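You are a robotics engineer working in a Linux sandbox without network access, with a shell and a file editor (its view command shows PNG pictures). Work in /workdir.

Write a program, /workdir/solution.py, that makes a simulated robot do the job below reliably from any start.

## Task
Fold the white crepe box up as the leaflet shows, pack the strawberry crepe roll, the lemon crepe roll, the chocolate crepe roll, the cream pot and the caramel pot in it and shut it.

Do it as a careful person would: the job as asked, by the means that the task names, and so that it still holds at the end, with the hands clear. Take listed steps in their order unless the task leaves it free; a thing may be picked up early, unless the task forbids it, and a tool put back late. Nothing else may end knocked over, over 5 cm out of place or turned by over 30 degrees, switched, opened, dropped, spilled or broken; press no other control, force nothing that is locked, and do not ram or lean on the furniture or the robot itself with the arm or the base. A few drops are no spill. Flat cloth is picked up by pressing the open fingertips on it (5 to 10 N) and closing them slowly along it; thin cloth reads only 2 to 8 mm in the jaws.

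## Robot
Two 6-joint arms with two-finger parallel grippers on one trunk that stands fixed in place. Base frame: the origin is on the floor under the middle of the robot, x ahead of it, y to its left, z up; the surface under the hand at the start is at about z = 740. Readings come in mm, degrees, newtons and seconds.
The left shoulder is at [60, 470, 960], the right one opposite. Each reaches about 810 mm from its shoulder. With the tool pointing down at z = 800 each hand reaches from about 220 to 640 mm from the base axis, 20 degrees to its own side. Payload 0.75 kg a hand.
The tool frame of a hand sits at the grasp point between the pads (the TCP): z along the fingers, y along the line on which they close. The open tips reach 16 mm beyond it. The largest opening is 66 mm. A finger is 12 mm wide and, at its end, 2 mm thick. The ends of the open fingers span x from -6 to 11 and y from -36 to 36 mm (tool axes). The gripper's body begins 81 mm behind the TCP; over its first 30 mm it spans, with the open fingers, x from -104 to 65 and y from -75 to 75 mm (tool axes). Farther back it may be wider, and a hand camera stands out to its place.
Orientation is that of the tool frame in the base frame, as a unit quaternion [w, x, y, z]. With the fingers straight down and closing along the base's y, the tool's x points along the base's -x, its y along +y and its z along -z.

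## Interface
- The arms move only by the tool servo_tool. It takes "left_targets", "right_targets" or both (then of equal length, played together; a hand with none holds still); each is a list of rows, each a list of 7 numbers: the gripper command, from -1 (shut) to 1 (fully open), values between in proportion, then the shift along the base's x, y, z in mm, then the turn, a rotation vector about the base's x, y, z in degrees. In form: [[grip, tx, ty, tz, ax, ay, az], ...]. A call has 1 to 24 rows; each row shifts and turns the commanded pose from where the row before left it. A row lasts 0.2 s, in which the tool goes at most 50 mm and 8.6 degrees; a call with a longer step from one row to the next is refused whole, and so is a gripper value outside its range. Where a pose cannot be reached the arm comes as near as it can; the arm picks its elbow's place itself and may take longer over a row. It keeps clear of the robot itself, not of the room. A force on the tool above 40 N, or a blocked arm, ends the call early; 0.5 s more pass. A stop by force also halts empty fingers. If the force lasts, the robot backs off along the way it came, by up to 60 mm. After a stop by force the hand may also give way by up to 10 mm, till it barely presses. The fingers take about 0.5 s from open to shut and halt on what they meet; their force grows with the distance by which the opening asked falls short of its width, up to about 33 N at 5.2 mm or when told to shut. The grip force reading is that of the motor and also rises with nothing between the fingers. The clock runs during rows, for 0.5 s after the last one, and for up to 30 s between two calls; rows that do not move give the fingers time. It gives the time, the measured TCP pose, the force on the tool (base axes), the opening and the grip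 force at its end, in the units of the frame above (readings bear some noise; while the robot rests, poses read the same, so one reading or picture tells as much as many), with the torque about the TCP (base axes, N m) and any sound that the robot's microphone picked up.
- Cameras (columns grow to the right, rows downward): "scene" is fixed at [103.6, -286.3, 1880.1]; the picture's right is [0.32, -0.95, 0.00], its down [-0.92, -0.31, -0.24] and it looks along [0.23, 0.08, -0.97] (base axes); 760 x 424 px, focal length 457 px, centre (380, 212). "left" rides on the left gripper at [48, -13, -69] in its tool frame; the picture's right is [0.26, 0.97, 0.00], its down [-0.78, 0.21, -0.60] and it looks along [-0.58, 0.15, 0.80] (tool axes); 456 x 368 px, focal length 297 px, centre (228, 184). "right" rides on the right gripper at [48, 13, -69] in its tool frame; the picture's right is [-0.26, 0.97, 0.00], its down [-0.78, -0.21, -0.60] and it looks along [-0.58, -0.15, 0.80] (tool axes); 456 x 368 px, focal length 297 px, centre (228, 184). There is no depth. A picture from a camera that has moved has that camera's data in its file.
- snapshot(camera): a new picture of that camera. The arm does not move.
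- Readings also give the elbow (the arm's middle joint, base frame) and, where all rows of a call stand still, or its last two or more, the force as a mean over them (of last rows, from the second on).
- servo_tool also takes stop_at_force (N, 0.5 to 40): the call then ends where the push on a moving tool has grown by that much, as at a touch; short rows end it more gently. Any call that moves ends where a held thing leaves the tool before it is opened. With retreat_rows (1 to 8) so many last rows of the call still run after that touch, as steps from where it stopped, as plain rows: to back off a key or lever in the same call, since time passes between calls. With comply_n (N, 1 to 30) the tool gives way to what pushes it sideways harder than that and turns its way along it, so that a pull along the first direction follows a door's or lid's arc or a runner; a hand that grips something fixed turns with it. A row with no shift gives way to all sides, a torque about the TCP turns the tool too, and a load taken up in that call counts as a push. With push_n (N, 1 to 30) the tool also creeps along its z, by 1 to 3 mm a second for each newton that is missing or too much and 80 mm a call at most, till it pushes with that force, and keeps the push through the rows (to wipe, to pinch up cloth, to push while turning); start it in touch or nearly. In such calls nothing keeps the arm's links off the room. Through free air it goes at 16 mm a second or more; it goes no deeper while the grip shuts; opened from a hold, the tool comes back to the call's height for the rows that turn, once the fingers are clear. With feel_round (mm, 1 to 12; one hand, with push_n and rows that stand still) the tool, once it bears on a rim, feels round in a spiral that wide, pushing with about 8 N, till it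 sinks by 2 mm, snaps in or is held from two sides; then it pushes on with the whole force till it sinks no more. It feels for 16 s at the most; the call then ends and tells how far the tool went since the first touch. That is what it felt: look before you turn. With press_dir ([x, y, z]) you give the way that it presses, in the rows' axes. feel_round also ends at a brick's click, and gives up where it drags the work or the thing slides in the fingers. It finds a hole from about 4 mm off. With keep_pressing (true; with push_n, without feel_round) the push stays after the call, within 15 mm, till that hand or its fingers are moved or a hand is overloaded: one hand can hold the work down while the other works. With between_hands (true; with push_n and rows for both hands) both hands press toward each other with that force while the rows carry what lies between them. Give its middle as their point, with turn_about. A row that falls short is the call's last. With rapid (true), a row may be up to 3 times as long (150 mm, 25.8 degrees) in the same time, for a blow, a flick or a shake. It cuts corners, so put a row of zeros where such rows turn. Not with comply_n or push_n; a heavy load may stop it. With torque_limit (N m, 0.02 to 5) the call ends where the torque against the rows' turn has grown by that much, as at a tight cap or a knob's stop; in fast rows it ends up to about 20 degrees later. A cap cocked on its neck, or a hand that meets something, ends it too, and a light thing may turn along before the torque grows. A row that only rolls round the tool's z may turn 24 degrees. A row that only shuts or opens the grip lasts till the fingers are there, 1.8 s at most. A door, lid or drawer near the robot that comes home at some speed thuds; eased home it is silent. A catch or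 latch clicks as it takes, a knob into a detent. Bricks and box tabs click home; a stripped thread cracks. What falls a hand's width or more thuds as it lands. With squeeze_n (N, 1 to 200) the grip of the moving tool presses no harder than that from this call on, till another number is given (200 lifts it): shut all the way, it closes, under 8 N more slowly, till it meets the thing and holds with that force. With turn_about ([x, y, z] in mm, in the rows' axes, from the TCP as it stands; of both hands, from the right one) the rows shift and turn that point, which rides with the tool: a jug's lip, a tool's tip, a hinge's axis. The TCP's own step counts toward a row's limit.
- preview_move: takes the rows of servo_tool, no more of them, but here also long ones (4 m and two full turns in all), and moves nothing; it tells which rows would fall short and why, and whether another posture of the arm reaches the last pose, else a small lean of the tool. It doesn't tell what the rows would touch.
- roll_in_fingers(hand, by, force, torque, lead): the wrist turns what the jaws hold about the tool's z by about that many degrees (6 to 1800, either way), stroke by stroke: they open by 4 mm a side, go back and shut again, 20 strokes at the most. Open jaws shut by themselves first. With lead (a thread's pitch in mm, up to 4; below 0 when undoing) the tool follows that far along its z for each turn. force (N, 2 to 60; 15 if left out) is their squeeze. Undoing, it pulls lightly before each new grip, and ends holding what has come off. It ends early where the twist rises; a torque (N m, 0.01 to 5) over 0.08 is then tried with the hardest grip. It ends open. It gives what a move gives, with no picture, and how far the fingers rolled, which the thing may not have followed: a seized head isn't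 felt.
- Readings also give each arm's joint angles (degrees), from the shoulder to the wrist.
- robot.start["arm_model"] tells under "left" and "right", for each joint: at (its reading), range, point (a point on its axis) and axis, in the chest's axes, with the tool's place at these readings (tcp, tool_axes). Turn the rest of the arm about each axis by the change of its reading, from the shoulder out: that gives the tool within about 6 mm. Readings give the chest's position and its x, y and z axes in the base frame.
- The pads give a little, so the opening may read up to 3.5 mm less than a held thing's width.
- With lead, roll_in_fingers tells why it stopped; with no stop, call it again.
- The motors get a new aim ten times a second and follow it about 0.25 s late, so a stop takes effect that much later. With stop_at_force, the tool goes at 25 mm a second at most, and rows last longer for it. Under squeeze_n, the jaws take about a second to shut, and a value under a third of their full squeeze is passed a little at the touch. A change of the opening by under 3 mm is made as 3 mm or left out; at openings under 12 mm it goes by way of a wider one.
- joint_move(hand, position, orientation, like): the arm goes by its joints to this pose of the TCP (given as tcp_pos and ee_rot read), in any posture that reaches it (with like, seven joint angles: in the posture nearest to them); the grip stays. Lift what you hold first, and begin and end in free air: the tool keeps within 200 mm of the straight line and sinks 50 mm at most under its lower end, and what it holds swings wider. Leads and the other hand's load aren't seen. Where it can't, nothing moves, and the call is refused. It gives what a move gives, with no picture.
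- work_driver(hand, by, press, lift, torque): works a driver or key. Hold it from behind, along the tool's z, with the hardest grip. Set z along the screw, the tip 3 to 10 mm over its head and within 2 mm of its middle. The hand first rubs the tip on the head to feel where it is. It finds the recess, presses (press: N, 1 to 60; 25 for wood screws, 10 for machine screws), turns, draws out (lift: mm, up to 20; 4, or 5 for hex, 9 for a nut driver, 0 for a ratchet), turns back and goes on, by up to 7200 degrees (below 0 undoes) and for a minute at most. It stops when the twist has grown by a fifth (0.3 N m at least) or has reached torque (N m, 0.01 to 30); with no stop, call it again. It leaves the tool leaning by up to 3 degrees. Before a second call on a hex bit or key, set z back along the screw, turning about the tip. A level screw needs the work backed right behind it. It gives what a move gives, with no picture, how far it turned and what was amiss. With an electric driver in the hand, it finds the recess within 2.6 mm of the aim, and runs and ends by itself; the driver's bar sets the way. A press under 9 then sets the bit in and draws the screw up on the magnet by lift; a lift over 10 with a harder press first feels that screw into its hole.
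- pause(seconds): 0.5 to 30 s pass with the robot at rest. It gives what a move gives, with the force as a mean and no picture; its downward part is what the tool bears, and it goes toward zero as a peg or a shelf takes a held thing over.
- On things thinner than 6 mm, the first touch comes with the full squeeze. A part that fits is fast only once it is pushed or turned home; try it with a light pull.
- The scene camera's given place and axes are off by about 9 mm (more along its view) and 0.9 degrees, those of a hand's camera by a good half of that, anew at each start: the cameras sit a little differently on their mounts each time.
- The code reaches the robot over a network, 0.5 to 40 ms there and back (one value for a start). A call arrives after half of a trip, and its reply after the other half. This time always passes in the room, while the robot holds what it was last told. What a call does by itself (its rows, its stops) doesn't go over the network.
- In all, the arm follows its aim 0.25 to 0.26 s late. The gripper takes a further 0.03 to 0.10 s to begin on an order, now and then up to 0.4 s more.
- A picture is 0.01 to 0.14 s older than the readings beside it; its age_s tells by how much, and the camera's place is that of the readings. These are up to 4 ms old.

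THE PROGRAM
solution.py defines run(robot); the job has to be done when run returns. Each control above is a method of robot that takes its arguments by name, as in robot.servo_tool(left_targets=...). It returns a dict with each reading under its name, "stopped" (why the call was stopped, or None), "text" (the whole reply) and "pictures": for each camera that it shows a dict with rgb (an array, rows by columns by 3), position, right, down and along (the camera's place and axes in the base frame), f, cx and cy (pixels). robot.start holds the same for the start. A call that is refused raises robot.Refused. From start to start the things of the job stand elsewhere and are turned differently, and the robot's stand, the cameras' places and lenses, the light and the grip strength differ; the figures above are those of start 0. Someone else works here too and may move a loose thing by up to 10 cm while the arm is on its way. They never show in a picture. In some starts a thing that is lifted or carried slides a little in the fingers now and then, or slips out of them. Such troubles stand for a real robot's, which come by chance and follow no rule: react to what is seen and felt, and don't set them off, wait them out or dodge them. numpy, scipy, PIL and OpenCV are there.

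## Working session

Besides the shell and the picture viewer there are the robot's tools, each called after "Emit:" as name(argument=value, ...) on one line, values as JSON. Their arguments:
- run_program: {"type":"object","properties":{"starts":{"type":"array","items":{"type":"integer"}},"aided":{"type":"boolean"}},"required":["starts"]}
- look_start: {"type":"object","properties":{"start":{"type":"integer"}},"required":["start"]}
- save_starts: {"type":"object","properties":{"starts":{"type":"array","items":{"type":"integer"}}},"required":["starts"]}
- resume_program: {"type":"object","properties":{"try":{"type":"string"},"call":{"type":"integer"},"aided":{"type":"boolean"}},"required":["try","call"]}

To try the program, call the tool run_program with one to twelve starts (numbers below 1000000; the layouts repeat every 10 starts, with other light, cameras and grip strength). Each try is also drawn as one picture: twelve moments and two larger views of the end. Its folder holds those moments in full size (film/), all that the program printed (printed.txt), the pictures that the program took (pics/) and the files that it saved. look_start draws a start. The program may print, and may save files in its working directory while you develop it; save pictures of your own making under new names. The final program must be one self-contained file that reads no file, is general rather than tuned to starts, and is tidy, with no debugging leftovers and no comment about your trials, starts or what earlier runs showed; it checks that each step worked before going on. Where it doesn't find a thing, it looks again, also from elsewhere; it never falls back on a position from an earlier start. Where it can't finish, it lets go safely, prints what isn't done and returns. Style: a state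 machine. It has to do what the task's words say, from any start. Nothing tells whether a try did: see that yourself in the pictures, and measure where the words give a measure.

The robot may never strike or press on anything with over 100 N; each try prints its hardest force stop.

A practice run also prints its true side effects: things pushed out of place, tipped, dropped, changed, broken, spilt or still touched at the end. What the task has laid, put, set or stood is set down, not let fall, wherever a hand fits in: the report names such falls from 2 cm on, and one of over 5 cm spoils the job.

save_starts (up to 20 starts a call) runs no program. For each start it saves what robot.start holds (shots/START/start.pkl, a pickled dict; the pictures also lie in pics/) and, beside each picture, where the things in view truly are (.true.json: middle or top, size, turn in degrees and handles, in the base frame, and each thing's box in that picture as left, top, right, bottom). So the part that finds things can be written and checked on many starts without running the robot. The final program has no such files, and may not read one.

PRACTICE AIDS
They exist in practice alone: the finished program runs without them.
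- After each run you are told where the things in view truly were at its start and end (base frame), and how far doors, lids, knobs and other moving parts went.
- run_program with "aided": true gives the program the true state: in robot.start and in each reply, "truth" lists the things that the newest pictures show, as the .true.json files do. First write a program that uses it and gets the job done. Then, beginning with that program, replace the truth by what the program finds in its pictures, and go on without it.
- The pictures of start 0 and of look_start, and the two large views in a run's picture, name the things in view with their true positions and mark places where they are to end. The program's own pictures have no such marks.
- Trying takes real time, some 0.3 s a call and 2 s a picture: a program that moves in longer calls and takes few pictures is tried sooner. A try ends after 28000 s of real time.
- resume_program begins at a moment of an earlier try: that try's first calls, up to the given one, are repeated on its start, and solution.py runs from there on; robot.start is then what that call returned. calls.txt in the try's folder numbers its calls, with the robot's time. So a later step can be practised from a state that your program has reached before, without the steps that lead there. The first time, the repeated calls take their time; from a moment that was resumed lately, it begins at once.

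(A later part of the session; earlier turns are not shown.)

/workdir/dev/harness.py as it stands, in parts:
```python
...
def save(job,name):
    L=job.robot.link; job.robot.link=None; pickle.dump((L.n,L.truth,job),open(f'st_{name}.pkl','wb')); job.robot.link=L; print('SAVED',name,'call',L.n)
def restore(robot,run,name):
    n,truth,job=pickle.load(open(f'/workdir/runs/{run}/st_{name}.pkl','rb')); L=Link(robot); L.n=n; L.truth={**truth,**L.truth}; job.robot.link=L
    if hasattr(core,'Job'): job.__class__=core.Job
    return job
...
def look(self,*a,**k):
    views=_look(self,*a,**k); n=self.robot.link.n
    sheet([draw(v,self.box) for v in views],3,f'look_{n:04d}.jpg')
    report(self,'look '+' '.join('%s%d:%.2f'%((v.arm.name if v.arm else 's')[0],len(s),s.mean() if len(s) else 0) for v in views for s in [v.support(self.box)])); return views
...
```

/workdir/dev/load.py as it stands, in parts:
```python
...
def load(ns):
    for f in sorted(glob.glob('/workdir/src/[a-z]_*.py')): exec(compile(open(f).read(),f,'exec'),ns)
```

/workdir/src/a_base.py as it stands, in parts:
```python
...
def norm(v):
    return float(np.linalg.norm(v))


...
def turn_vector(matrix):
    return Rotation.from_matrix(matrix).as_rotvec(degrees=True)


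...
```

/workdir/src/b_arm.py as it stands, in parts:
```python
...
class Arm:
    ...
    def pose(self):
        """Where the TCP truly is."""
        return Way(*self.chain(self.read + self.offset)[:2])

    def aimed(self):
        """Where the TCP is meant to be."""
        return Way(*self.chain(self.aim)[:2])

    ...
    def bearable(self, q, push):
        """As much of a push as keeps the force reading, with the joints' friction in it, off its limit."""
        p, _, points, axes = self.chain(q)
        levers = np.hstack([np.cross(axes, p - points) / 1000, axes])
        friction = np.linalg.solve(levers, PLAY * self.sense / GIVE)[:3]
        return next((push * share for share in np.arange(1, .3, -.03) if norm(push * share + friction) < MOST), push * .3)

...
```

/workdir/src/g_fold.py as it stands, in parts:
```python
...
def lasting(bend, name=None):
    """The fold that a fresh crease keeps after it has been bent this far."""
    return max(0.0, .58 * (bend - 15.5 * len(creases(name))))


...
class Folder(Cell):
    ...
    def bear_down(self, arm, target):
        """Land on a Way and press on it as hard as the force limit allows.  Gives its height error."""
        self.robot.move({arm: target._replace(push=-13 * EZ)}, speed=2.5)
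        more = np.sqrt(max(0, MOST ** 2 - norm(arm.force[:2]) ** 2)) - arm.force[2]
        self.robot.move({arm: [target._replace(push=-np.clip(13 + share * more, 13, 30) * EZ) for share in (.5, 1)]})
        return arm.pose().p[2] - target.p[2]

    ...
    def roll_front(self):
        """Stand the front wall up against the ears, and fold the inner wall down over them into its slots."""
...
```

```bash
cd /workdir; cat src/f_cell.py src/g_fold.py; cat dev/core.py dev/harness.py tmp/log.sh tmp/last.sh
```

```text
# ---------------------------------------------------------------------------- the work place

STILL = 0.01        # the spread of something that is taken as known


def leaning(arm, away, outward, closing):
    """Tool axes with the hand leaning away from the robot and out to its own side."""
    lean = vec(np.tan(np.radians(away)), np.tan(np.radians(outward)) * arm.side, 1)
    return tool_axes(-lean, closing)


class Cell:
    """The robot with what it knows of the box, and the moves that all steps share."""

    def __init__(self, link):
        self.robot = Robot(link)
        self.box = Box(400, 0)
        self.scene_error = np.zeros(6)

    @property
    def left(self):
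        return self.robot.left

    @property
    def right(self):
        return self.robot.right

    def view(self, camera):
        return View(self.robot, getattr(camera, 'name', camera), self.scene_error)

    def park(self, *arms):
        """Take the hands up and out of the scene camera's view."""
        self.robot.swing({arm: Way(vec(330, 400 * arm.side, 1000), DOWN, OPEN) for arm in arms or self.robot.arms})

    def find_blank(self):
        view = self.view('scene')
        self.box, score = search(view, Box(400, 0), range(-90, 270, 3), np.arange(270, 600, 8), np.arange(-260, 260, 8))
        fit([view], self.box, [(self.box.pose, self.box.pose.copy(), vec(20, 20, STILL, STILL, STILL, 5))])
        if view.support(self.box).mean() < .6:
            raise Trouble('the flat box is not to be seen')
        return view

    def calibrate(self, scene):
        """Learn the joints' and cameras' errors from pictures of the flat blank."""
        box, views = self.box, [scene]

        def adjust(spans):
            unknowns = [(box.pose, vec(0, 0, TABLE + CARD / 2, 0, 0, 0), vec(1e4, 1e4, STILL, STILL, STILL, 1e4)),
                        (self.scene_error, 0, vec(9, 9, 12, .8, .8, .8))]
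            for arm in self.robot.arms:
                unknowns += [(arm.offset, 0, vec(1.2, .6, .6, 2.5, 2, 2.5)), (arm.mount, 0, vec(6, 6, 6, .45, .45, .45))]
            fit(views, box, unknowns + [(view.slack, 0, vec(.7, .7, .7, .15, .15, .15)) for view in views[1:]], spans)

        poses = ((400, 200, 930, 0, 0, 0), (400, 170, 880, 0, 0, 73), (330, 200, 850, 0, 45, 0), (450, 150, 850, -20, 25, 0),
                 (480, 250, 860, -40, 10, -90), (400, 250, 880, 0, 0, -90), (330, 250, 860, 40, 10, -90))
        for x, y, z, away, outward, roll in poses:
            self.robot.swing({arm: Way(vec(x, y * arm.side, z), leaning(arm, away, outward, turn(EZ * roll * arm.side) @ EY))
                              for arm in self.robot.arms})
            self.robot.wait(.5)
            before = [arm.offset.copy() for arm in self.robot.arms]
            for arm in self.robot.arms:
                view = self.view(arm)
                align(view, box)
                fit([view], box, [(view.slack, 0, vec(10, 10, 10, 3, 3, 3))], (12, 8, 5, 3))
                support = view.support(box)
                if len(support) > 25 and support.mean() > .75:
                    views.append(view)
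                    adjust((4, 3))
            for arm, offset in zip(self.robot.arms, before):
                arm.aim = arm.aim + arm.offset - offset
        return views

    def scan(self, views, name, angles):
        """Set a crease to the one of these angles that the views bear out best."""
        panels = CARRIES[INDEX[creases(name)[0]]]
        scores = [sum(np.sum(view.support(self.box.folded({name: angle}), panels) - .45) for view in views)
                  for angle in angles]
        self.box[name] = angles[int(np.argmax(scores))]

    def look(self, *cameras, unsure=None, shift=5.0):
        """Bring the box up to date.  unsure gives the range of each crease whose angle is not known."""
        views, box, unsure = [self.view(camera) for camera in cameras], self.box, unsure or {}
        spreads = np.where(np.abs(box.angles) > 1, 3.0, STILL)
        pose = (box.pose, box.pose.copy(), vec(shift, shift, STILL, STILL, STILL, shift / 3))
        slack = [(view.slack, 0, vec(.4, .4, .4, .1, .1, .1)) for view in views]
        sure = ~CARRIES[[INDEX[creases(name)[0]] for name in unsure]].any(0)
        fit(views, box, [pose] + slack, (20, 10, 5), sure)
        for name, (low, high) in unsure.items():
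            self.scan(views, name, np.arange(low, high + .1, 1.5))
            spreads[INDEX[creases(name)[-1]]] = 10
        self.doubt = fit(views, box, [pose, (box.angles, box.angles.copy(), spreads)] + slack, (6, 4, 2.5))[1]
        return views

    def rise(self, *arms, by=60, grip=None):
        self.robot.move({arm: Way(arm.aimed().p + EZ * by, arm.aimed().R, grip) for arm in arms})

    def drag(self, x, y, yaw, spots):
        """Slide the box to a pose, with a fingertip of each hand pressing on a (panel, x, y) of it."""
        start, goal = self.box.pose.copy(), vec(x, y, *self.box.pose[2:5], yaw)

        def ways(t, height, push=None):
            box = self.box.folded({})
            box.pose = start + (goal - start) * t
            return {arm: way(box.point(*spot, CARD / 2 + height), leaning(arm, -5, 20, EY), grip=0, push=push)
                    for arm, spot in spots.items()}

        self.robot.swing(ways(0, 90))
        self.robot.move(ways(0, 12))
        self.robot.move(ways(0, -2, -8 * EZ), speed=5)
        path = [ways(t, -2) for t in np.linspace(0, 1, 6)]
        pushes = {arm: 4 * unit(path[-1][arm].p - path[0][arm].p) - 8 * EZ for arm in spots}
        self.robot.move({arm: [step[arm]._replace(push=pushes[arm]) for step in path[1:]] for arm in spots}, speed=8)
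        moved = np.mean([arm.pose().p - arm.aimed().p for arm in spots], 0)
        self.robot.move({arm: Way(arm.pose().p + EZ * 4, arm.aimed().R) for arm in spots}, speed=4)
        self.rise(*spots, by=90, grip=OPEN)
        self.box.pose = goal + np.r_[moved[:2], 0, 0, 0, 0]
# ----------------------------------------------------------------------------------- folding

def lasting(bend, name=None):
    """The fold that a fresh crease keeps after it has been bent this far."""
    return max(0.0, .58 * (bend - 15.5 * len(creases(name))))


def spring(bend, kept=0.0):
    """The moment, in N mm, with which a wall's crease resists at this bend."""
    return 20 * max(0.0, bend - max(kept, lasting(bend)))


FRONT = ['front', 'rim', 'inner', ('side', NEAR), ('side', FAR), ('front ear', NEAR), ('front ear', FAR)]


class Folder(Cell):
    """The ways of folding one crease."""

    def flip_for(self, arm, ways):
        """Which finger (+1 or -1) to use so that the arm reaches ways(finger) with the least wrist roll."""
        rolls = {}
        for flip in (1, -1):
            joints = [arm.reach(target) for target in ways(flip)]
            if all(q is not None for q in joints):
                rolls[flip] = max(abs(q[5]) for q in joints)
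        if not rolls:
            raise Trouble('the box is out of reach')
        return min(rolls, key=rolls.get)

    def bear_down(self, arm, target):
        """Land on a Way and press on it as hard as the force limit allows.  Gives its height error."""
        self.robot.move({arm: target._replace(push=-13 * EZ)}, speed=2.5)
        more = np.sqrt(max(0, MOST ** 2 - norm(arm.force[:2]) ** 2)) - arm.force[2]
        self.robot.move({arm: [target._replace(push=-np.clip(13 + share * more, 13, 30) * EZ) for share in (.5, 1)]})
        return arm.pose().p[2] - target.p[2]

    def pinch(self, arm, name, along, roll=50):
        """Raise a low panel: one fingertip holds its crease down, the other takes its edge round."""
        robot, start = self.robot, self.box[name]
        flat = self.box.root(name)
        span, rise = np.array([flat.out, flat.up]) @ (self.box.lip(name, start) - flat.origin)
        inset = min(9.0, OPEN - 4 - span)
        gap, top, push = inset + span, CARD / 2 - 1, -27 * EZ
        wide, tilt = min(OPEN, gap + 5), atan2(3.0 if start < 5 else 1.5, gap)

        def at(flip, lean, opening=gap, height=0.0, grip=None, push=None):
            flat = self.box.root(name)
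            slid = np.clip(gap - 2.5 - opening, 0, inset) - max(0, opening - gap) / 2
            foot = flat.origin + flat.axis * along + flat.out * (slid - inset) + flat.up * (top + height)
            axes = turn(flat.axis * (lean - tilt)) @ tool_axes(-flat.up, flat.out * flip)
            return way(foot, axes, finger_tip(-flip, opening), grip, push)

        flip = self.flip_for(arm, lambda flip: [at(flip, 0), at(flip, roll), at(flip, 0, height=90)])
        above = lambda: at(flip, 0, wide, 70 + rise / 2, wide)
        if norm(arm.aimed().p - above().p) > 30:
            robot.swing({arm: above()})
            self.look(arm, shift=3)
        robot.move({arm: at(flip, 0, wide, 9, wide)}, speed=15)
        robot.settle(arm)
        top += self.bear_down(arm, at(flip, 0, wide))
        self.note(arm, name, 'landed')
        try:
            robot.set_grip(arm, gap - 12, 6, squeeze_n=12)
            held = arm.opening
            self.note(arm, name, 'squeezed')
            robot.move({arm: [at(flip, lean, held, push=push) for lean in np.linspace(0, 16, 5)[1:]] +
                        [at(flip, lean, held - lean / 12, grip=gap - 16, push=push) for lean in np.linspace(20, roll, 8)]},
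                       squeeze_n=12 if start < 3 else 14)
            self.note(arm, creases(name), 'rolled')
            back = max(0, lasting(start + roll, name) - start)
            robot.move({arm: [at(flip, lean, arm.opening, push=push * .7) for lean in np.linspace(roll, back, 8)[1:]]})
        except Slipped:
            back = 0
        robot.move({arm: at(flip, back, arm.opening, 5, arm.opening + 9)}, hold=1, squeeze_n=200)
        robot.move({arm: [at(flip, back / 2, wide, 14, wide), above()]}, speed=18)
        self.box[name] = lasting(start * 1.4 + roll, name)
        self.look(arm, unsure={name: (start - 3, self.box[name] + 12)})

    def crease(self, arm, name, along, bend=141, seconds=20):
        """Take a raised panel by its faces, bend it well over and hold it there."""
        robot, start = self.robot, self.box[name]
        press, lift = (ZERO, 4) if name == 'roll' else (-EZ, 0)
        depth = min(self.box.lip(name, start)[2] - TABLE - 2, self.box.lip(name, 90)[2] - TABLE - 22)

        def at(flip, angle, height=0.0, wide=0.0, grip=None, push=None):
            flat = self.box.root(name)
            axes = turn(flat.axis * max(0, angle - 90)) @ tool_axes(-flat.up, flat.out * flip)
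            edge = self.box.lip(name, angle) + flat.axis * along
            slant = min(angle, 90)
            opening = depth * cos(slant) / sin(slant) + CARD / sin(slant)
            point = TIP + vec(0, flip * opening / 2, -depth)
            return way(edge + flat.up * height, axes, point, opening + wide if grip is None else grip, push)

        flip = self.flip_for(arm, lambda flip: [at(flip, start), at(flip, bend), at(flip, start, 90)])
        robot.swing({arm: at(flip, start, 85, 16)})
        self.look(arm, shift=3)
        robot.move({arm: at(flip, start, 25, 16)}, speed=15)
        robot.settle(arm)
        robot.move({arm: at(flip, start, 1, 16)}, speed=6)
        self.note(arm, name, 'down')
        robot.move({arm: [at(flip, angle, 0, -7, push=8 * press) for angle in np.linspace(start, 90, 12)]}, hold=1, squeeze_n=200)
        self.note(arm, creases(name), 'closed')
        robot.move({arm: [at(flip, angle, lift, grip=0, push=np.interp(angle, (90, bend), (8, 15)) * press)
                          for angle in np.linspace(90, bend, 13)[1:]]})
        self.note(arm, creases(name), 'bent')
        robot.wait(seconds)
        self.note(arm, name, 'held')
        robot.move({arm: [at(flip, angle, lift, grip=0, push=6 * press) for angle in np.linspace(bend, 90, 11)[1:]]})
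        robot.move({arm: at(flip, 90, grip=36)}, hold=2)
        robot.move({arm: at(flip, 90, 90, grip=36)})
        self.box[name] = lasting(bend, name) + 10
        self.look(arm, unsure={name: (start, 100)})

    def fold_ears(self, side, bend=143):
        """Take both ears of a side wall by their faces and bend each well in, while the other holds the box."""
        robot, ears = self.robot, {self.left: ('front ear', side), self.right: ('back ear', side)}
        starts = {arm: self.box[name] for arm, name in ears.items()}

        def at(arm, angle, height=0.0, grip=None):
            hinge, rise = self.box.hinge(ears[arm], angle), self.box.hinge(('side', side)).out
            axes = tool_axes(-rise, np.cross(hinge.out, rise))
            return way(hinge.origin + hinge.out * 38 + rise * (7 + height), axes, grip=grip)

        robot.swing({arm: at(arm, starts[arm], 65, 40) for arm in ears})
        self.look(*ears, shift=3)
        robot.move({arm: at(arm, starts[arm]) for arm in ears}, speed=15)
        robot.settle(*ears)
        robot.move({arm: at(arm, starts[arm], grip=0) for arm in ears}, hold=3, squeeze_n=200)
        for arm, name in ears.items():
            robot.move({arm: [at(arm, angle) for angle in np.linspace(starts[arm], bend, 21)[1:]]}, spin=8, hold=4)
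            self.note(arm, name, 'bent')
            robot.move({arm: [at(arm, angle) for angle in np.linspace(bend, lasting(bend), 11)[1:]]}, spin=8)
            self.box[name] = lasting(bend)
        robot.move({arm: at(arm, lasting(bend), grip=26) for arm in ears}, hold=2)
        robot.move({arm: at(arm, lasting(bend), 65) for arm in ears}, speed=18)
        self.look(*ears, unsure={name: (-10, 100) for name in ears.values()})

    def raise_side(self, arm, name, along, bend=141, seconds=20):
        """Take a flat panel up and crease it so that it stays near upright."""
        for _ in range(6):
            if self.box[name] > (11 if name == 'roll' else 19):
                return self.crease(arm, name, along, bend, seconds)
            self.pinch(arm, name, along)
        raise Trouble(f'the {name} does not come up')

    def hold_base(self):
        """Pin the base down with the right hand's fingertips.  Gives the Way that keeps it so."""
        arm, up = self.right, self.box.axes
        axes = up @ leaning(arm, 0, 33, EY)
        at = lambda height: way(self.box.at(0, -20, CARD + height), axes, grip=0)
        self.robot.swing({arm: at(90)})
        self.robot.move({arm: at(9)}, speed=15)
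        self.robot.settle(arm)
        self.bear_down(arm, at(-1))
        arm.aim, arm.sense = arm.read + arm.offset, np.zeros(6)
        return arm.aimed()

    def roll_front(self):
        """Stand the front wall up against the ears, and fold the inner wall down over them into its slots."""
        robot, box, arm = self.robot, self.box, self.left
        outward = box.axes[:, 1]

        def along(angle):
            return outward * cos(angle) + EZ * sin(angle)

        def lower_tip(place, lean, opening=OPEN, grip=OPEN, push=ZERO):
            return way(place, tool_axes(-along(90 - lean), outward), finger_tip(1, opening), grip, push)

        def on_wall(angle, radius, proud):
            return box.at(0, 106.5, CARD / 2) + along(angle) * radius + along(angle - 90) * proud

        def play(path, **options):
            braces = [hold._replace(push=-27 * EZ - .7 * outward * (step.push @ outward)) for step in path]
            robot.move({arm: path, self.right: braces}, **options)

        hold = self.hold_base()
        robot.swing({arm: lower_tip(on_wall(0, 70, 0) + along(45) * 85, 45)})
        self.look(arm, shift=3)
        robot.move({arm: lower_tip(on_wall(0, 70, -7), 45)}, speed=15)
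        robot.settle(arm)
        play([lower_tip(on_wall(0, radius, 1), 45, push=-3 * EZ) for radius in (66, 57)], speed=3)
        self.note(arm, FRONT, 'under')
        lift = lambda angle, kept: lower_tip(on_wall(angle, 55.5, .3), 45, push=along(angle + 115) * spring(angle, kept) / 50)
        for a in (0, 25, 50):
            play([lift(angle, 0) for angle in np.arange(a + 5, a + 26, 5)])
            self.note(arm, FRONT, 'lifted')
        play([lift(angle, 34) for angle in np.arange(69, 20, -6)] + [lower_tip(on_wall(22, 47, 1.6), 52)], hold=1)
        box['front'] = 34
        self.look(arm, unsure={'front': (0, 50)})
        kept = box['front']
        press = lambda angle: along(angle + 100) * spring(angle, kept) / 46
        for a in (30, 50, 70):
            play([lower_tip(on_wall(angle, 47, 1.6), np.interp(angle, (50, 90), (52, 42)), push=press(angle))
                  for angle in np.arange(a + 4, a + 21, 4)])
            self.note(arm, FRONT, 'up')
        self.hold = hold
        self.note(self.right, [], 'holder')

    def note(self, arm, name, tag):
        pass
import sys; sys.path.insert(0,'/workdir/dev')
import load as _l; _l.load(globals())
import pickle,time
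np.set_printoptions(precision=1,suppress=True,linewidth=200)
def draw(view,box,scale=1):
    im=cv2.resize(view.rgb[:,:,::-1],None,fx=scale,fy=scale,interpolation=cv2.INTER_CUBIC if scale>1 else cv2.INTER_AREA)
    for u in view.outline(box)[2]: cv2.circle(im,tuple(np.round((u+.5)*scale*4-2).astype(int)),3,(0,0,255),-1,cv2.LINE_AA,2)
    return im
def sheet(ims,cols,path='/workdir/tmp/m1.png'):
    h=max(i.shape[0] for i in ims);w=max(i.shape[1] for i in ims); M=np.zeros(((len(ims)+cols-1)//cols*h,cols*w,3),np.uint8)
    for k,i in enumerate(ims): r,c=divmod(k,cols); M[r*h:r*h+i.shape[0],c*w:c*w+i.shape[1]]=i
    cv2.imwrite(path,M)
class Fake:
    def __init__(s,start): s.start=start; s.pictures=start['pictures']
    def snapshot(s,camera): return {'pictures':s.pictures}
from core import *
import core,os,traceback,re
SHORT={'box':'base','front wall':'front','back wall':'back','lid':'lid','lid flap':'flap','inner wall':'inner'}
class Link:
    def __init__(s,robot): s.r=robot; s.n=0; s.start=robot.start; s.truth={}; s.note(robot.start)
    def note(s,rep):
        for t in rep.get('truth',[]): s.truth[t['name'].replace('white crepe box ','').replace('white crepe ','')]=t
        s.last=rep
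        extra=[l for l in rep.get('text','').split('\n') if l and not l.startswith(('t:','left_','right_','chest','left joints','right joints','truth','picture','Picture'))]
        return extra
    def __getattr__(s,name):
        f=getattr(s.r,name)
        def g(**kw):
            rep=f(**kw); s.n+=1; extra=s.note(rep)
            if extra and name!='snapshot': print('!!',s.n,[e[:160] for e in extra])
            return rep
        return g
def tname(name,mirrored=False):
    if isinstance(name,str): return {'front':'front wall','rim':'wall top','inner':'inner wall','back':'back wall','flap':'lid flap'}.get(name,name)
    return ('right ' if (name[1]==NEAR)!=mirrored else 'left ')+{'wing':'lid wing'}.get(name[0],name[0])
def sname(n): return n if isinstance(n,str) else ''.join(w[0] for w in n[0].split())+('N' if n[1]<0 else 'F')
def true(job,name):
    if name=='roll': return round(true(job,'rim')+true(job,'inner'),1)
    T=job.robot.link.truth; k=tname(name,job.robot.mirrored)
    return T.get(k,{}).get('now',np.nan)
def report(job,tag=''):
    L=job.robot.link; b=job.box; T=L.truth.get('box',{})
    s=' '.join(f'{sname(n)}={b[n]:.0f}/{true(job,n):.0f}' for n in NAMES[1:] if abs(b[n])>1 or abs(true(job,n))>1)
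    print(f'[{L.n} t{job.robot.time:.0f}]',tag,'box',b.pose[[0,1,5]],T.get('centre'),T.get('yaw'),T.get('tilt') or '',s)
def show(job,arm,tag='',point=TIP,*names):
    a=arm.aimed(); print(f'[{job.robot.link.n}]',tag,arm.name[0],'at',arm.place(point),'err',arm.place(point)-a.p-a.R@point,'rot',turn_vector(arm.pose().R@a.R.T),'F',arm.force,'op',arm.opening,*[f'{sname(n)}={true(job,n)}' for n in names])
def save(job,name):
    L=job.robot.link; job.robot.link=None; pickle.dump((L.n,L.truth,job),open(f'st_{name}.pkl','wb')); job.robot.link=L; print('SAVED',name,'call',L.n)
def restore(robot,run,name):
    n,truth,job=pickle.load(open(f'/workdir/runs/{run}/st_{name}.pkl','rb')); L=Link(robot); L.n=n; L.truth={**truth,**L.truth}; job.robot.link=L
    if hasattr(core,'Job'): job.__class__=core.Job
    return job
_look=Cell.look
def look(self,*a,**k):
    views=_look(self,*a,**k); n=self.robot.link.n
    sheet([draw(v,self.box) for v in views],3,f'look_{n:04d}.jpg')
    report(self,'look '+' '.join('%s%d:%.2f'%((v.arm.name if v.arm else 's')[0],len(s),s.mean() if len(s) else 0) for v in views for s in [v.support(self.box)])); return views
Cell.look=look
def startno(): return int(re.search(r'start(\d+)',os.getcwd()).group(1))
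def experiment(f):
    def run(robot):
        out=sys.stdout; sys.stdout=open('log.txt','w',buffering=1)
        try: f(robot)
        except Exception:
            print(traceback.format_exc()[-900:]); print('ABORTED',file=out)
        sys.stdout=out
    return run
def _note(self,arm,name,tag): show(self,arm,tag,TIP,*(name if isinstance(name,list) else [name]))
Folder.note=_note
Job=core.Job=getattr(core,'Job',Folder)
#!/bin/bash
N=$(ls -d /workdir/runs/* | xargs -n1 basename | cut -d_ -f1 | sort -n | tail -1)
for R in /workdir/runs/${N}_*; do echo $R; cat $R/log.txt; done
#!/bin/bash
# usage: last.sh run cols scale [from]
R=$(ls -d /workdir/runs/$1* | head -1)
python3 /workdir/tmp/mont.py $2 /workdir/tmp/m1.png $3 $(ls $R/pics/*.png | grep -v 000_ | grep -E "${4:-.}")
```

View /workdir/start0/pics/000_scene.png

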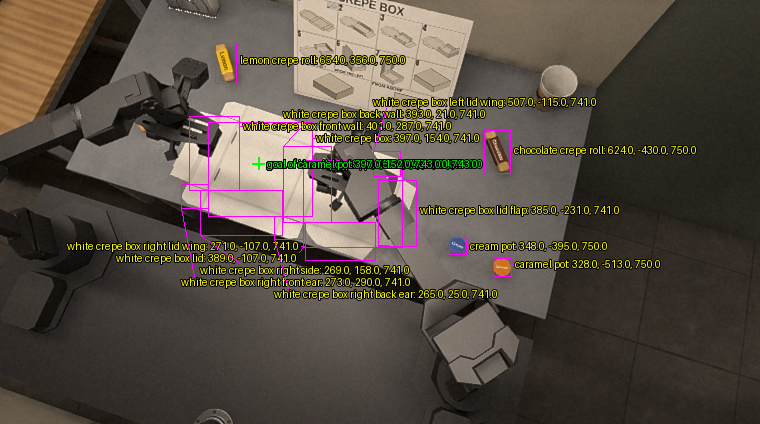

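```bash
cd /workdir; ls tmp | head -80; ls runs | tail -5; cat runs/050*/log.txt; cat runs/049*/log.txt | cut -c1-220; cat shots/0/pics/*scene*.true.json | python3 -c "
import json,sys
d=json.load(sys.stdin)
for t in (d if isinstance(d,list) else d.get('things',d)): print(t)
" | cut -c1-300
```

```text
fr.py
fr2.py
fr3.py
fr4.py
fr5.py
geo.py
kp.py
last.sh
log.sh
m1.png
m2.png
mont.py
mos.npy
mos.py
reach.py
reach2.py
reachmap.py
t1.py
t2.py
tips.py
046_start3
047_start3
048_start3
049_start3
050_start3
[148 t238] look l73:0.90 box [406.5  93.6   4.7] [403.0, 95.0, 742.0] -176.0  sN=83/80 beN=0/-1 sF=87/87 feF=-10/-10 beF=-10/-10
[153] landed l at [372.2 277.9 741.8] err [-1.3  0.8  1.2] rot [0.  0.3 0.5] F [-9.   5.7 34.5] op 65.9 roll=-0.1
!! 154 ['stops so far: 1, the hardest at 43 N', 'stopped in row 1 (left hand): the force on the tool passed its limit at 43 N (the readings are from after the stop); the commanded pose is now the measured one']
robot)
         ~^^^^^^^
  File "solution.py", line 7, in run
    j.pinch(L,'roll',-18); j.box['rim']=true(j,'rim'); j.box['inner']=true(j,'inner'); j.crease(L,'roll',-18); save(j,'roll')
    ~~~~~~~^^^^^^^^^^^^^^
  File "/workdir/src/g_fold.py", line 63, in pinch
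    robot.set_grip(arm, gap - 12, 6, squeeze_n=12)
    ~~~~~~~~~~~~~~^^^^^^^^^^^^^^^^^^^^^^^^^^^^^^^^
  File "/workdir/src/b_arm.py", line 250, in set_grip
    self.play({arm: [(arm.aim, opening, arm.push)] * rows}, **options)
    ~~~~~~~~~^^^^^^^^^^^^^^^^^^^^^^^^^^^^^^^^^^^^^^^^^^^^^^^^^^^^^^^^^
  File "/workdir/src/b_arm.py", line 200, in play
    raise (Slipped if 'left the tool' in why else Trouble)(f'the move was stopped: {why}')
core.Trouble: the move was stopped: stopped in row 1 (left hand): the force on the tool passed its limit at 43 N (the readings are from after the stop); the commanded pose is now the measured one

[148 t238] look l65:0.69 box [407.2  93.7   4.8] [403.0, 95.0, 742.0] -176.0  sN=83/80 beN=0/-1 sF=85/87 feF=-0/-10 beF=0/-10
[153] landed l at [373.1 276.8 741.7] err [-0.8 -0.3  1.1] rot [ 0.3 -0.  -0. ] F [-3.4  2.9 33.1] op 65.9 roll=0.0
[154] squeezed l at [373.3 278.9 741.9] err [-0.6  1.8  1.3] rot [0.3 0.2 0.2] F [-7.7  5.2 36.1] op 62.1 roll=0.2
[155] rolled l at [373.7 271.1 763.9] err [-1.   3.7 -0.7] rot [ 1.1 -0.3  0.1] F [-7.3  9.  24. ] op 52.2 roll=53.9
[159 t258] look l64:0.72 box [412.1  88.8   4.6] [405.0, 89.0, 742.0] -176.0  rim=-1/1 inner=7/13 sN=83/80 beN=0/-1 sF=84/87 feF=-0/-10 beF=0/-10
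[164] landed l at [376.1 273.8 741.9] err [-3.3  1.5  0.5] rot [-0.2  0.8 -0.5] F [-10.2   6.3  33.6] op 65.3 roll=14.5
[165] squeezed l at [376.4 270.7 742.1] err [-3.  -1.5  0.7] rot [-0.3  0.3 -0.5] F [-5.8  3.4 33.6] op 58.9 roll=15.1
!! 166 ['stopped in row 12 (left hand): the held thing left the tool; the commanded pose is now the measured one']
[169 t279] look l64:0.73 box [413.   87.8   4.4] [406.0, 89.0, 742.0] -176.0  rim=2/1 inner=12/22 sN=83/80 beN=0/-1 sF=83/87 feF=-0/-10 beF=0/-10
[174] landed l at [380.4 270.9 742.1] err [-0.6  0.7  0.7] rot [-0.  0. -0.] F [-2.7  1.6 27.8] op 65.3 roll=23.4
[175] squeezed l at [380.8 264.5 742. ] err [-0.2 -5.7  0.6] rot [-0.4 -0.6  0.3] F [ 1.2 -2.6 26.7] op 51.2 roll=35.7
[176] rolled l at [382.1 254.  760.7] err [ 0.4 -7.2  0.1] rot [-0.5 -0.5 -1.6] F [-4.5  1.  16.4] op 45.4 roll=88.9
[180 t296] look l61:0.74 box [412.6  83.3   4.7] [407.0, 86.0, 742.0] -176.0  rim=15/4 inner=21/36 sN=83/80 sF=81/87 feF=-0/-10 beF=0/-10
[182 t298] look l62:0.72 box [410.   84.1   4.6] [407.0, 86.0, 742.0] -176.0  rim=16/4 inner=22/36 sN=83/80 sF=79/87 feF=-0/-10 beF=0/-10
[186] down l at [375.2 266.9 743.3] err [-2.2  0.4  0.3] rot [ 0.1  0.2 -0. ] F [0.2 0.1 6.5] op 63.0 roll=39.4
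[187] closed l at [373.5 249.2 761.9] err [-5.5  2.6 -4.9] rot [0.8 0.9 0.1] F [-4.4  3.1  2.1] op 1.9 roll=85.1
[188] bent l at [376.9 230.1 752.1] err [-3.6  2.  -8.6] rot [ 0.   0.7 -0.4] F [-6.2  8.6  3.9] op 1.9 roll=136.8
[189] held l at [377.6 229.4 751.6] err [-2.9  1.2 -9.2] rot [ 0.   0.5 -0.5] F [-2.9  3.9  2.3] op 1.9 roll=137.1
[193 t334] look l58:0.64 box [414.9  81.1   5. ] [407.0, 86.0, 741.0] -175.0  rim=36/4 inner=35/72 sN=83/80 sF=80/86 feF=-0/-10 beF=0/-10
SAVED roll call 193
[201 t344] look l31:0.85 r39:1.00 box [372.4   5.6   2.2] [372.0, 8.0, 741.0] -179.0  rim=36/4 inner=35/72 sN=83/80 sF=85/86 feF=-0/-10 beF=0/-10
SAVED placed2 call 201
[204 t348] look l124:0.84 r118:0.91 box [372.1   4.4   1.5] [372.0, 8.0, 741.0] -179.0  rim=36/4 inner=35/72 sN=84/80 sF=85/86 feF=-0/-10 beF=0/-10
[209] bent l at [293.   78.6 777.2] err [ 5.4  3.6 -0.6] rot [ 1.9 -1.   1.1] F [-4.4 13.8  5.8] op 2.2 feN=140.2
[211] bent r at [290.6 -71.5 777. ] err [-0.7 -1.1 -0.9] rot [ 0.  -0.1 -0.3] F [-4.7 -9.5  1.2] op 1.9 beN=144.1
[216 t372] look l62:0.76 r27:0.66 box [373.9   2.8  -0. ] [372.0, 4.0, 742.0] 180.0  rim=37/4 inner=36/72 sN=82/82 feN=70/71 beN=76/76 sF=85/86 feF=-0/-10 beF=0/-10
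[219 t375] look l108:0.82 r111:0.56 box [376.2   2.6  -0.2] [372.0, 4.0, 742.0] 180.0  rim=37/4 inner=36/72 sN=82/82 feN=70/71 beN=76/76 sF=85/86 feF=-0/-10 beF=0/-10
[224] bent l at [459.6  72.8 782.4] err [ 1.3 -2.2  5. ] rot [ 0.3 -2.3 -0.4] F [-11.5  10.9   0. ] op 1.9 feF=144.4
[226] bent r at [454.1 -68.5 777. ] err [-3.6  2.1 -0.4] rot [0.3 0.1 0.4] F [-10.9  -8.5   0.2] op 1.9 beF=141.6
[231 t399] look l60:0.77 r26:0.87 box [378.2   3.2  -0.3] [376.0, 5.0, 742.0] 180.0  rim=38/4 inner=37/72 sN=82/82 feN=70/71 beN=76/76 sF=86/85 feF=75/75 beF=74/73
SAVED ears call 231
{'name': 'white crepe box', 'centre': [397.0, 154.0, 741.0], 'size': [203.0, 213.0, 3.0], 'yaw': 178.0, 'tilt': 0, 'foot_top_z': [740.0, 743.0], 'box': [208, 122, 312, 216]}
{'name': 'strawberry crepe roll', 'centre': [451.0, 466.0, 750.0], 'size': [120.0, 32.0, 21.0], 'yaw': -32.0, 'tilt': 0, 'foot_top_z': [740.0, 761.0]}
{'name': 'white crepe box inside', 'top': [397.0, 152.0, 743.0], 'size': [176.0, 176.0], 'yaw': 178.0}
{'name': 'lemon crepe roll', 'centre': [654.0, 356.0, 750.0], 'size': [120.0, 32.0, 21.0], 'yaw': -144.0, 'tilt': 0, 'foot_top_z': [740.0, 761.0], 'box': [215, 43, 236, 83]}
{'name': 'chocolate crepe roll', 'centre': [624.0, -430.0, 750.0], 'size': [120.0, 32.0, 21.0], 'yaw': -144.0, 'tilt': 0, 'foot_top_z': [740.0, 761.0], 'box': [484, 130, 510, 173]}
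{'name': 'cream pot', 'centre': [348.0, -395.0, 750.0], 'size': [43.0, 43.0, 21.0], 'yaw': -99.0, 'tilt': 0, 'foot_top_z': [740.0, 761.0], 'box': [449, 237, 466, 254]}
{'name': 'caramel pot', 'centre': [328.0, -513.0, 750.0], 'size': [43.0, 43.0, 21.0], 'yaw': -80.0, 'tilt': 0, 'foot_top_z': [740.0, 761.0], 'box': [493, 258, 511, 276]}
{'name': 'white crepe box right lid wing', 'centre': [271.0, -107.0, 741.0], 'handles': [[254.0, -119.0, 741.0]], 'moves': 'turns', 'axis': [0.03, 1.0, 0.0], 'pivot': [292.0, -104.0, 741.0], 'now': 0.0, 'shut_open': [90.0, 0.0], 'box': [305, 222, 375, 260]}
{'name': 'white crepe box lid', 'centre': [389.0, -107.0, 741.0], 'moves': 'turns', 'axis': [-1.0, 0.03, 0.0], 'pivot': [392.0, -6.0, 741.0], 'now': 0.0, 'shut_open': [90.0, 0.0], 'box': [303, 160, 402, 247]}
{'name': 'white crepe box lid flap', 'centre': [385.0, -231.0, 741.0], 'handles': [[384.0, -246.0, 741.0]], 'moves': 'turns', 'axis': [-1.0, 0.03, 0.0], 'pivot': [386.0, -209.0, 741.0], 'now': 0.0, 'shut_open': [90.0, 0.0], 'box': [378, 180, 416, 246]}
{'name': 'white crepe box right side', 'centre': [269.0, 158.0, 741.0], 'moves': 'turns', 'axis': [0.03, 1.0, 0.0], 'pivot': [295.0, 157.0, 741.0], 'now': 0.0, 'shut_open': [90.0, 0.0], 'box': [200, 190, 282, 235]}
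{'name': 'white crepe box right front ear', 'centre': [273.0, 290.0, 741.0], 'handles': [[278.0, 313.0, 741.0]], 'moves': 'turns', 'axis': [1.0, -0.03, 0.0], 'pivot': [271.0, 261.0, 741.0], 'now': -0.0, 'shut_open': [90.0, 0.0], 'box': [181, 184, 208, 208]}
{'name': 'white crepe box front wall', 'centre': [401.0, 287.0, 741.0], 'moves': 'turns', 'axis': [1.0, -0.03, 0.0], 'pivot': [400.0, 260.0, 741.0], 'now': -0.0, 'shut_open': [90.0, 0.0], 'box': [189, 116, 239, 190]}
{'name': 'white crepe box right back ear', 'centre': [265.0, 25.0, 741.0], 'handles': [[268.0, 2.0, 741.0]], 'moves': 'turns', 'axis': [-1.0, 0.03, 0.0], 'pivot': [265.0, 55.0, 741.0], 'now': 0.0, 'shut_open': [90.0, 0.0], 'box': [274, 216, 303, 239]}
{'name': 'white crepe box back wall', 'centre': [393.0, 21.0, 741.0], 'moves': 'turns', 'axis': [-1.0, 0.03, 0.0], 'pivot': [393.0, 47.0, 741.0], 'now': -0.0, 'shut_open': [90.0, 0.0], 'box': [283, 146, 331, 222]}
{'name': 'white crepe box left lid wing', 'centre': [507.0, -115.0, 741.0], 'handles': [[522.0, -127.0, 741.0]], 'moves': 'turns', 'axis': [-0.03, -1.0, 0.0], 'pivot': [486.0, -110.0, 741.0], 'now': 0.0, 'shut_open': [90.0, 0.0], 'box': [373, 151, 400, 176]}
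```

```bash
cd /workdir; python3 - <<'E'
import re
s=open('src/g_fold.py').read()
s=s.replace("more = np.sqrt(max(0, MOST ** 2 - norm(arm.force[:2]) ** 2)) - arm.force[2]","more = np.sqrt(max(0, most ** 2 - norm(arm.force[:2]) ** 2)) - arm.force[2]")
s=s.replace("def bear_down(self, arm, target):","def bear_down(self, arm, target, most=32):")
open('src/g_fold.py','w').write(s)
E
cat > solution.py <<'E'
import sys; sys.path.insert(0,'/workdir/dev')
from harness import *
@experiment
def run(robot):
    j=restore(robot,'049_start3','ears'); r=j.robot; L,R=r.arms
    j.box['rim']=4; j.box['inner']=72
    j.look(L,R)
    j.roll_front(); save(j,'frontup'); j.look(L,R,'scene',unsure={'front':(50,100)})
E
```

```text
(no output)
```

Emit:
resume_program(try="049_start3", call=231, aided=true)

```text
start 3: the program ran to its end; ended at 427 s after 25 calls; force stops 0; side effects: takeaway is still touched; picture: runs/051_start3/film.png
truly, at the start (base frame, mm): white crepe box middle [446.0, 94.0, 741.0], turned -174.0 degrees; strawberry crepe roll middle [510.0, 460.0, 750.0], turned 2.0 degrees; white crepe box inside top [446.0, 93.0, 743.0], turned -174.0 degrees; lemon crepe roll middle [376.0, 347.0, 750.0], turned 18.0 degrees; chocolate crepe roll middle [641.0, -338.0, 750.0], turned 161.0 degrees; cream pot middle [482.0, -394.0, 750.0], turned 10.0 degrees; caramel pot middle [545.0, -498.0, 750.0], turned -169.0 degrees; white crepe box right side middle [319.0, 81.0, 741.0], turned to 0.0 degrees (shut 90.0, open 0.0); white crepe box right back ear middle [332.0, -51.0, 741.0], turned to 0.0 degrees (shut 90.0, open 0.0); white crepe box right lid wing middle [356.0, -181.0, 741.0], turned to 0.0 degrees (shut 90.0, open 0.0); white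 crepe box right front ear middle [305.0, 213.0, 741.0], turned to -0.0 degrees (shut 90.0, open 0.0); white crepe box back wall middle [460.0, -38.0, 741.0], turned to -0.0 degrees (shut 90.0, open 0.0); white crepe box front wall middle [433.0, 227.0, 741.0], turned to -0.0 degrees (shut 90.0, open 0.0); white crepe box lid middle [473.0, -166.0, 741.0], turned to 0.0 degrees (shut 90.0, open 0.0); white crepe box wall top middle [430.0, 257.0, 741.0], turned to -0.0 degrees (shut 90.0, open 0.0); white crepe box inner wall middle [427.0, 286.0, 741.0], turned to 0.0 degrees (shut 90.0, open 0.0)
truly, at the end (base frame, mm): white crepe box middle [371.0, 12.0, 741.0], turned 179.0 degrees; strawberry crepe roll middle [510.0, 460.0, 750.0], turned 2.0 degrees; white crepe box inside top [371.0, 10.0, 743.0], turned 179.0 degrees; lemon crepe roll middle [375.0, 350.0, 750.0], turned 16.0 degrees; chocolate crepe roll middle [641.0, -338.0, 750.0], turned 161.0 degrees; cream pot middle [483.0, -406.0, 750.0], turned 21.0 degrees; caramel pot middle [545.0, -498.0, 750.0], turned -169.0 degrees; white crepe box right front ear middle [294.0, 125.0, 773.0], turned to 73.6 degrees (shut 90.0, open 0.0); white crepe box back wall middle [369.0, -121.0, 741.0], turned to 0.1 degrees (shut 90.0, open 0.0); white crepe box inner wall middle [374.0, 163.0, 796.0], turned to 72.7 degrees (shut 90.0, open 0.0); white crepe box front wall middle [374.0, 142.0, 754.0], turned to 29.0 degrees (shut 90.0, open 0.0); white crepe box left side middle [477.0, 10.0, 768.0], turned to 79.9 degrees (shut 90.0, open 0.0); white crepe box left back ear middle [448.0, -101.0, 772.0], turned to 73.4 degrees (shut 90.0, open 0.0); white crepe box right side middle [264.0, 14.0, 768.0],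 turned to 78.3 degrees (shut 90.0, open 0.0); white crepe box right back ear middle [290.0, -97.0, 773.0], turned to 75.5 degrees (shut 90.0, open 0.0); white crepe box left front ear middle [451.0, 121.0, 773.0], turned to 76.0 degrees (shut 90.0, open 0.0)
truly, parts that move: white crepe box right side turns from 90 (shut) to 0 (open) degrees: 0 at the start, 0 to 85.2 on the way, 78.3 at the end; white crepe box right back ear turns from 90 (shut) to 0 (open) degrees: 0 at the start, -1.1 to 144.1 on the way, 75.5 at the end; white crepe box right lid wing turns from 90 (shut) to 0 (open) degrees: 0 at the start, 0 to 0.5 on the way, 0.5 at the end; white crepe box right front ear turns from 90 (shut) to 0 (open) degrees: -0 at the start, -1.4 to 140.2 on the way, 73.6 at the end; white crepe box back wall turns from 90 (shut) to 0 (open) degrees: -0 at the start, -0.7 to 1.9 on the way, 0.1 at the end; white crepe box front wall turns from 90 (shut) to 0 (open) degrees: -0 at the start, -1.4 to 89.7 on the way, 29 at the end; white crepe box lid turns from 90 (shut) to 0 (open) degrees: 0 at the start, 0 to 0.1 on the way, 0 at the end; white crepe box wall top turns from 90 (shut) to 0 (open) degrees: -0 at the start, -1.3 to 14.9 on the way, 4.4 at the end
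```

```bash
cd /workdir; tmp/log.sh | cut -c1-260
```

```text
/workdir/runs/051_start3
[233 t399] look l60:0.78 r25:0.83 box [378.2   3.3  -0.3] [376.0, 5.0, 742.0] 180.0  rim=4/4 inner=71/72 sN=82/82 feN=70/71 beN=76/76 sF=86/85 feF=75/75 beF=75/73
[241 t409] look l86:0.46 box [379.6   5.1  -0.3] [377.0, 7.0, 741.0] 180.0  rim=3/4 inner=71/72 sN=82/81 feN=70/71 beN=76/76 sF=86/85 feF=75/75 beF=75/73
[245] under l at [383.9 152.8 765.2] err [3.6 7.5 1.2] rot [-0.2  1.   1.6] F [-10.2  13.   18.7] op 65.3 front=0.3 rim=4.0 inner=72.0 sN=81.3 sF=85.3 feN=71.1 feF=74.9
[246] lifted l at [383.9 142.8 788.3] err [3.6 4.1 0.2] rot [0.1 0.5 0.9] F [-1.2 11.1 -5.5] op 65.9 front=23.4 rim=4.0 inner=72.0 sN=81.3 sF=85.3 feN=71.1 feF=74.9
[247] lifted l at [383.2 112.9 820.5] err [  2.9 -11.3  13.2] rot [-1.6 -1.3 -0.3] F [0.7 5.3 0.1] op 65.9 front=66.3 rim=4.0 inner=72.0 sN=75.2 sF=79.9 feN=81.9 feF=83.9
[248] lifted l at [369.2  82.4 829.4] err [-10.9 -20.5  11. ] rot [-1.3 -1.1 -2.3] F [-3.9  6.1  4.6] op 65.6 front=89.7 rim=4.1 inner=68.8 sN=75.5 sF=79.9 feN=92.7 feF=89.5
[250 t422] look l20:0.28 box [378.3   3.3  -0.2] [381.0, 4.0, 741.0] 178.0  front=33/3 rim=4/8 inner=72/109 sN=82/79 feN=70/74 beN=76/76 sF=86/80 feF=75/76 beF=75/73
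[251] up l at [382.8 114.3 812.6] err [ 4.1 -6.6 10. ] rot [-1.1 -0.9  0.2] F [ 1.3  4.3 -1.6] op 65.6 front=34.1 rim=9.5 inner=118.8 sN=78.6 sF=79.9 feN=91.7 feF=91.7
[252] up l at [361.6  78.1 822.5] err [-17.1 -26.7  13.1] rot [-2.  -0.9 -3.1] F [ 0.2  0.9 -4.3] op 65.6 front=35.5 rim=7.9 inner=110.6 sN=78.4 sF=79.9 feN=88.9 feF=91.7
[253] up l at [346.5  55.1 816.7] err [-32.  -31.7   6. ] rot [-1.3 -0.2 -4.5] F [-5.2  5.7  2.3] op 65.9 front=29.0 rim=4.4 inner=72.9 sN=78.3 sF=79.9 feN=73.6 feF=91.7
[253] holder r at [373.2 -12.4 742.7] err [-6.4  5.   0.2] rot [0.  0.2 0.4] F [ 0.2 -8.9 21. ] op 0.0
SAVED frontup call 253
[256 t427] look l59:0.41 r0:0.00 s193:0.85 box [372.7   8.8  -0.8] [371.0, 12.0, 741.0] 179.0  front=70/29 rim=4/4 inner=72/73 sN=77/78 feN=70/74 beN=76/76 sF=81/80 feF=75/76 beF=75/73
```

```bash
cd /workdir; ls runs/051_start3 runs/051_start3/film; python3 - <<'E'
import cv2,glob,numpy as np
R='runs/051_start3/'
ims=[cv2.imread(f) for f in sorted(glob.glob(R+'look_*.jpg'))]
print([i.shape for i in ims])
E
```

```text
runs/051_start3:
calls.txt
film
film.png
log.txt
look_0233.jpg
look_0241.jpg
look_0250.jpg
look_0256.jpg
pics
printed.txt
solution.py
st_frontup.pkl

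runs/051_start3/film:
00_234s.png
01_249s.png
02_263s.png
03_277s.png
04_294s.png
05_329s.png
06_348s.png
07_369s.png
08_393s.png
09_414s.png
10_427s.png
11_427s.png
[(368, 1368, 3), (368, 1368, 3), (368, 1368, 3), (424, 2280, 3)]
```

View /workdir/runs/051_start3/film.png

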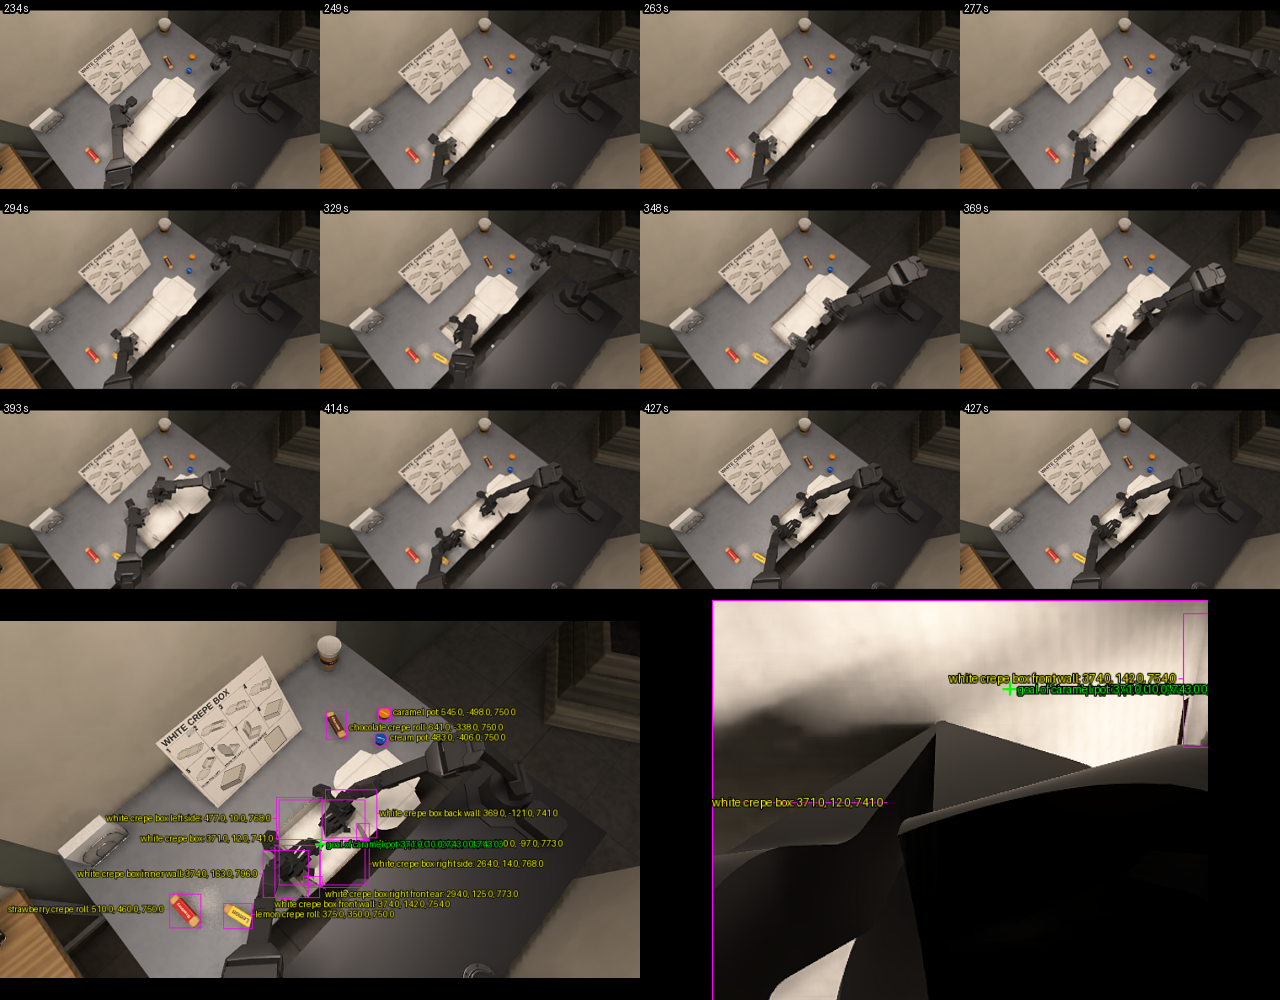

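```bash
cd /workdir; python3 - <<'E'
s=open('dev/harness.py').read()
s=s.replace("def show(job,arm,tag='',point=TIP,*names):\n    a=arm.aimed();","""def felt(arm):
    q=arm.aim; d=q+arm.lag(q,arm.bearable(q,arm.push))-(arm.read+arm.offset)-arm.lag(q,ZERO)
    A=np.column_stack([arm.lag(q,e)-arm.lag(q,ZERO) for e in np.eye(3)]); w=1/(PLAY+.05)
    return np.linalg.lstsq(A*w[:,None],d*w,rcond=None)[0]
def show(job,arm,tag='',point=TIP,*names):
    a=arm.aimed();""")
s=s.replace("'rot',turn_vector(arm.pose().R@a.R.T),'F',arm.force,","'F',arm.force,'ex',felt(arm),")
open('dev/harness.py','w').write(s)
s=open('src/g_fold.py').read()
s=s.replace("return 20 * max(0.0, bend - max(kept, lasting(bend)))","return 4 * max(0.0, bend - max(kept, lasting(bend)))")
s=s.replace("FRONT = ['front', 'rim', 'inner', ('side', NEAR), ('side', FAR), ('front ear', NEAR), ('front ear', FAR)]","FRONT = ['front', 'rim', 'inner', ('side', NEAR), ('front ear', NEAR), ('front ear', FAR)]")
open('src/g_fold.py','w').write(s)
E
```

```text
(no output)
```

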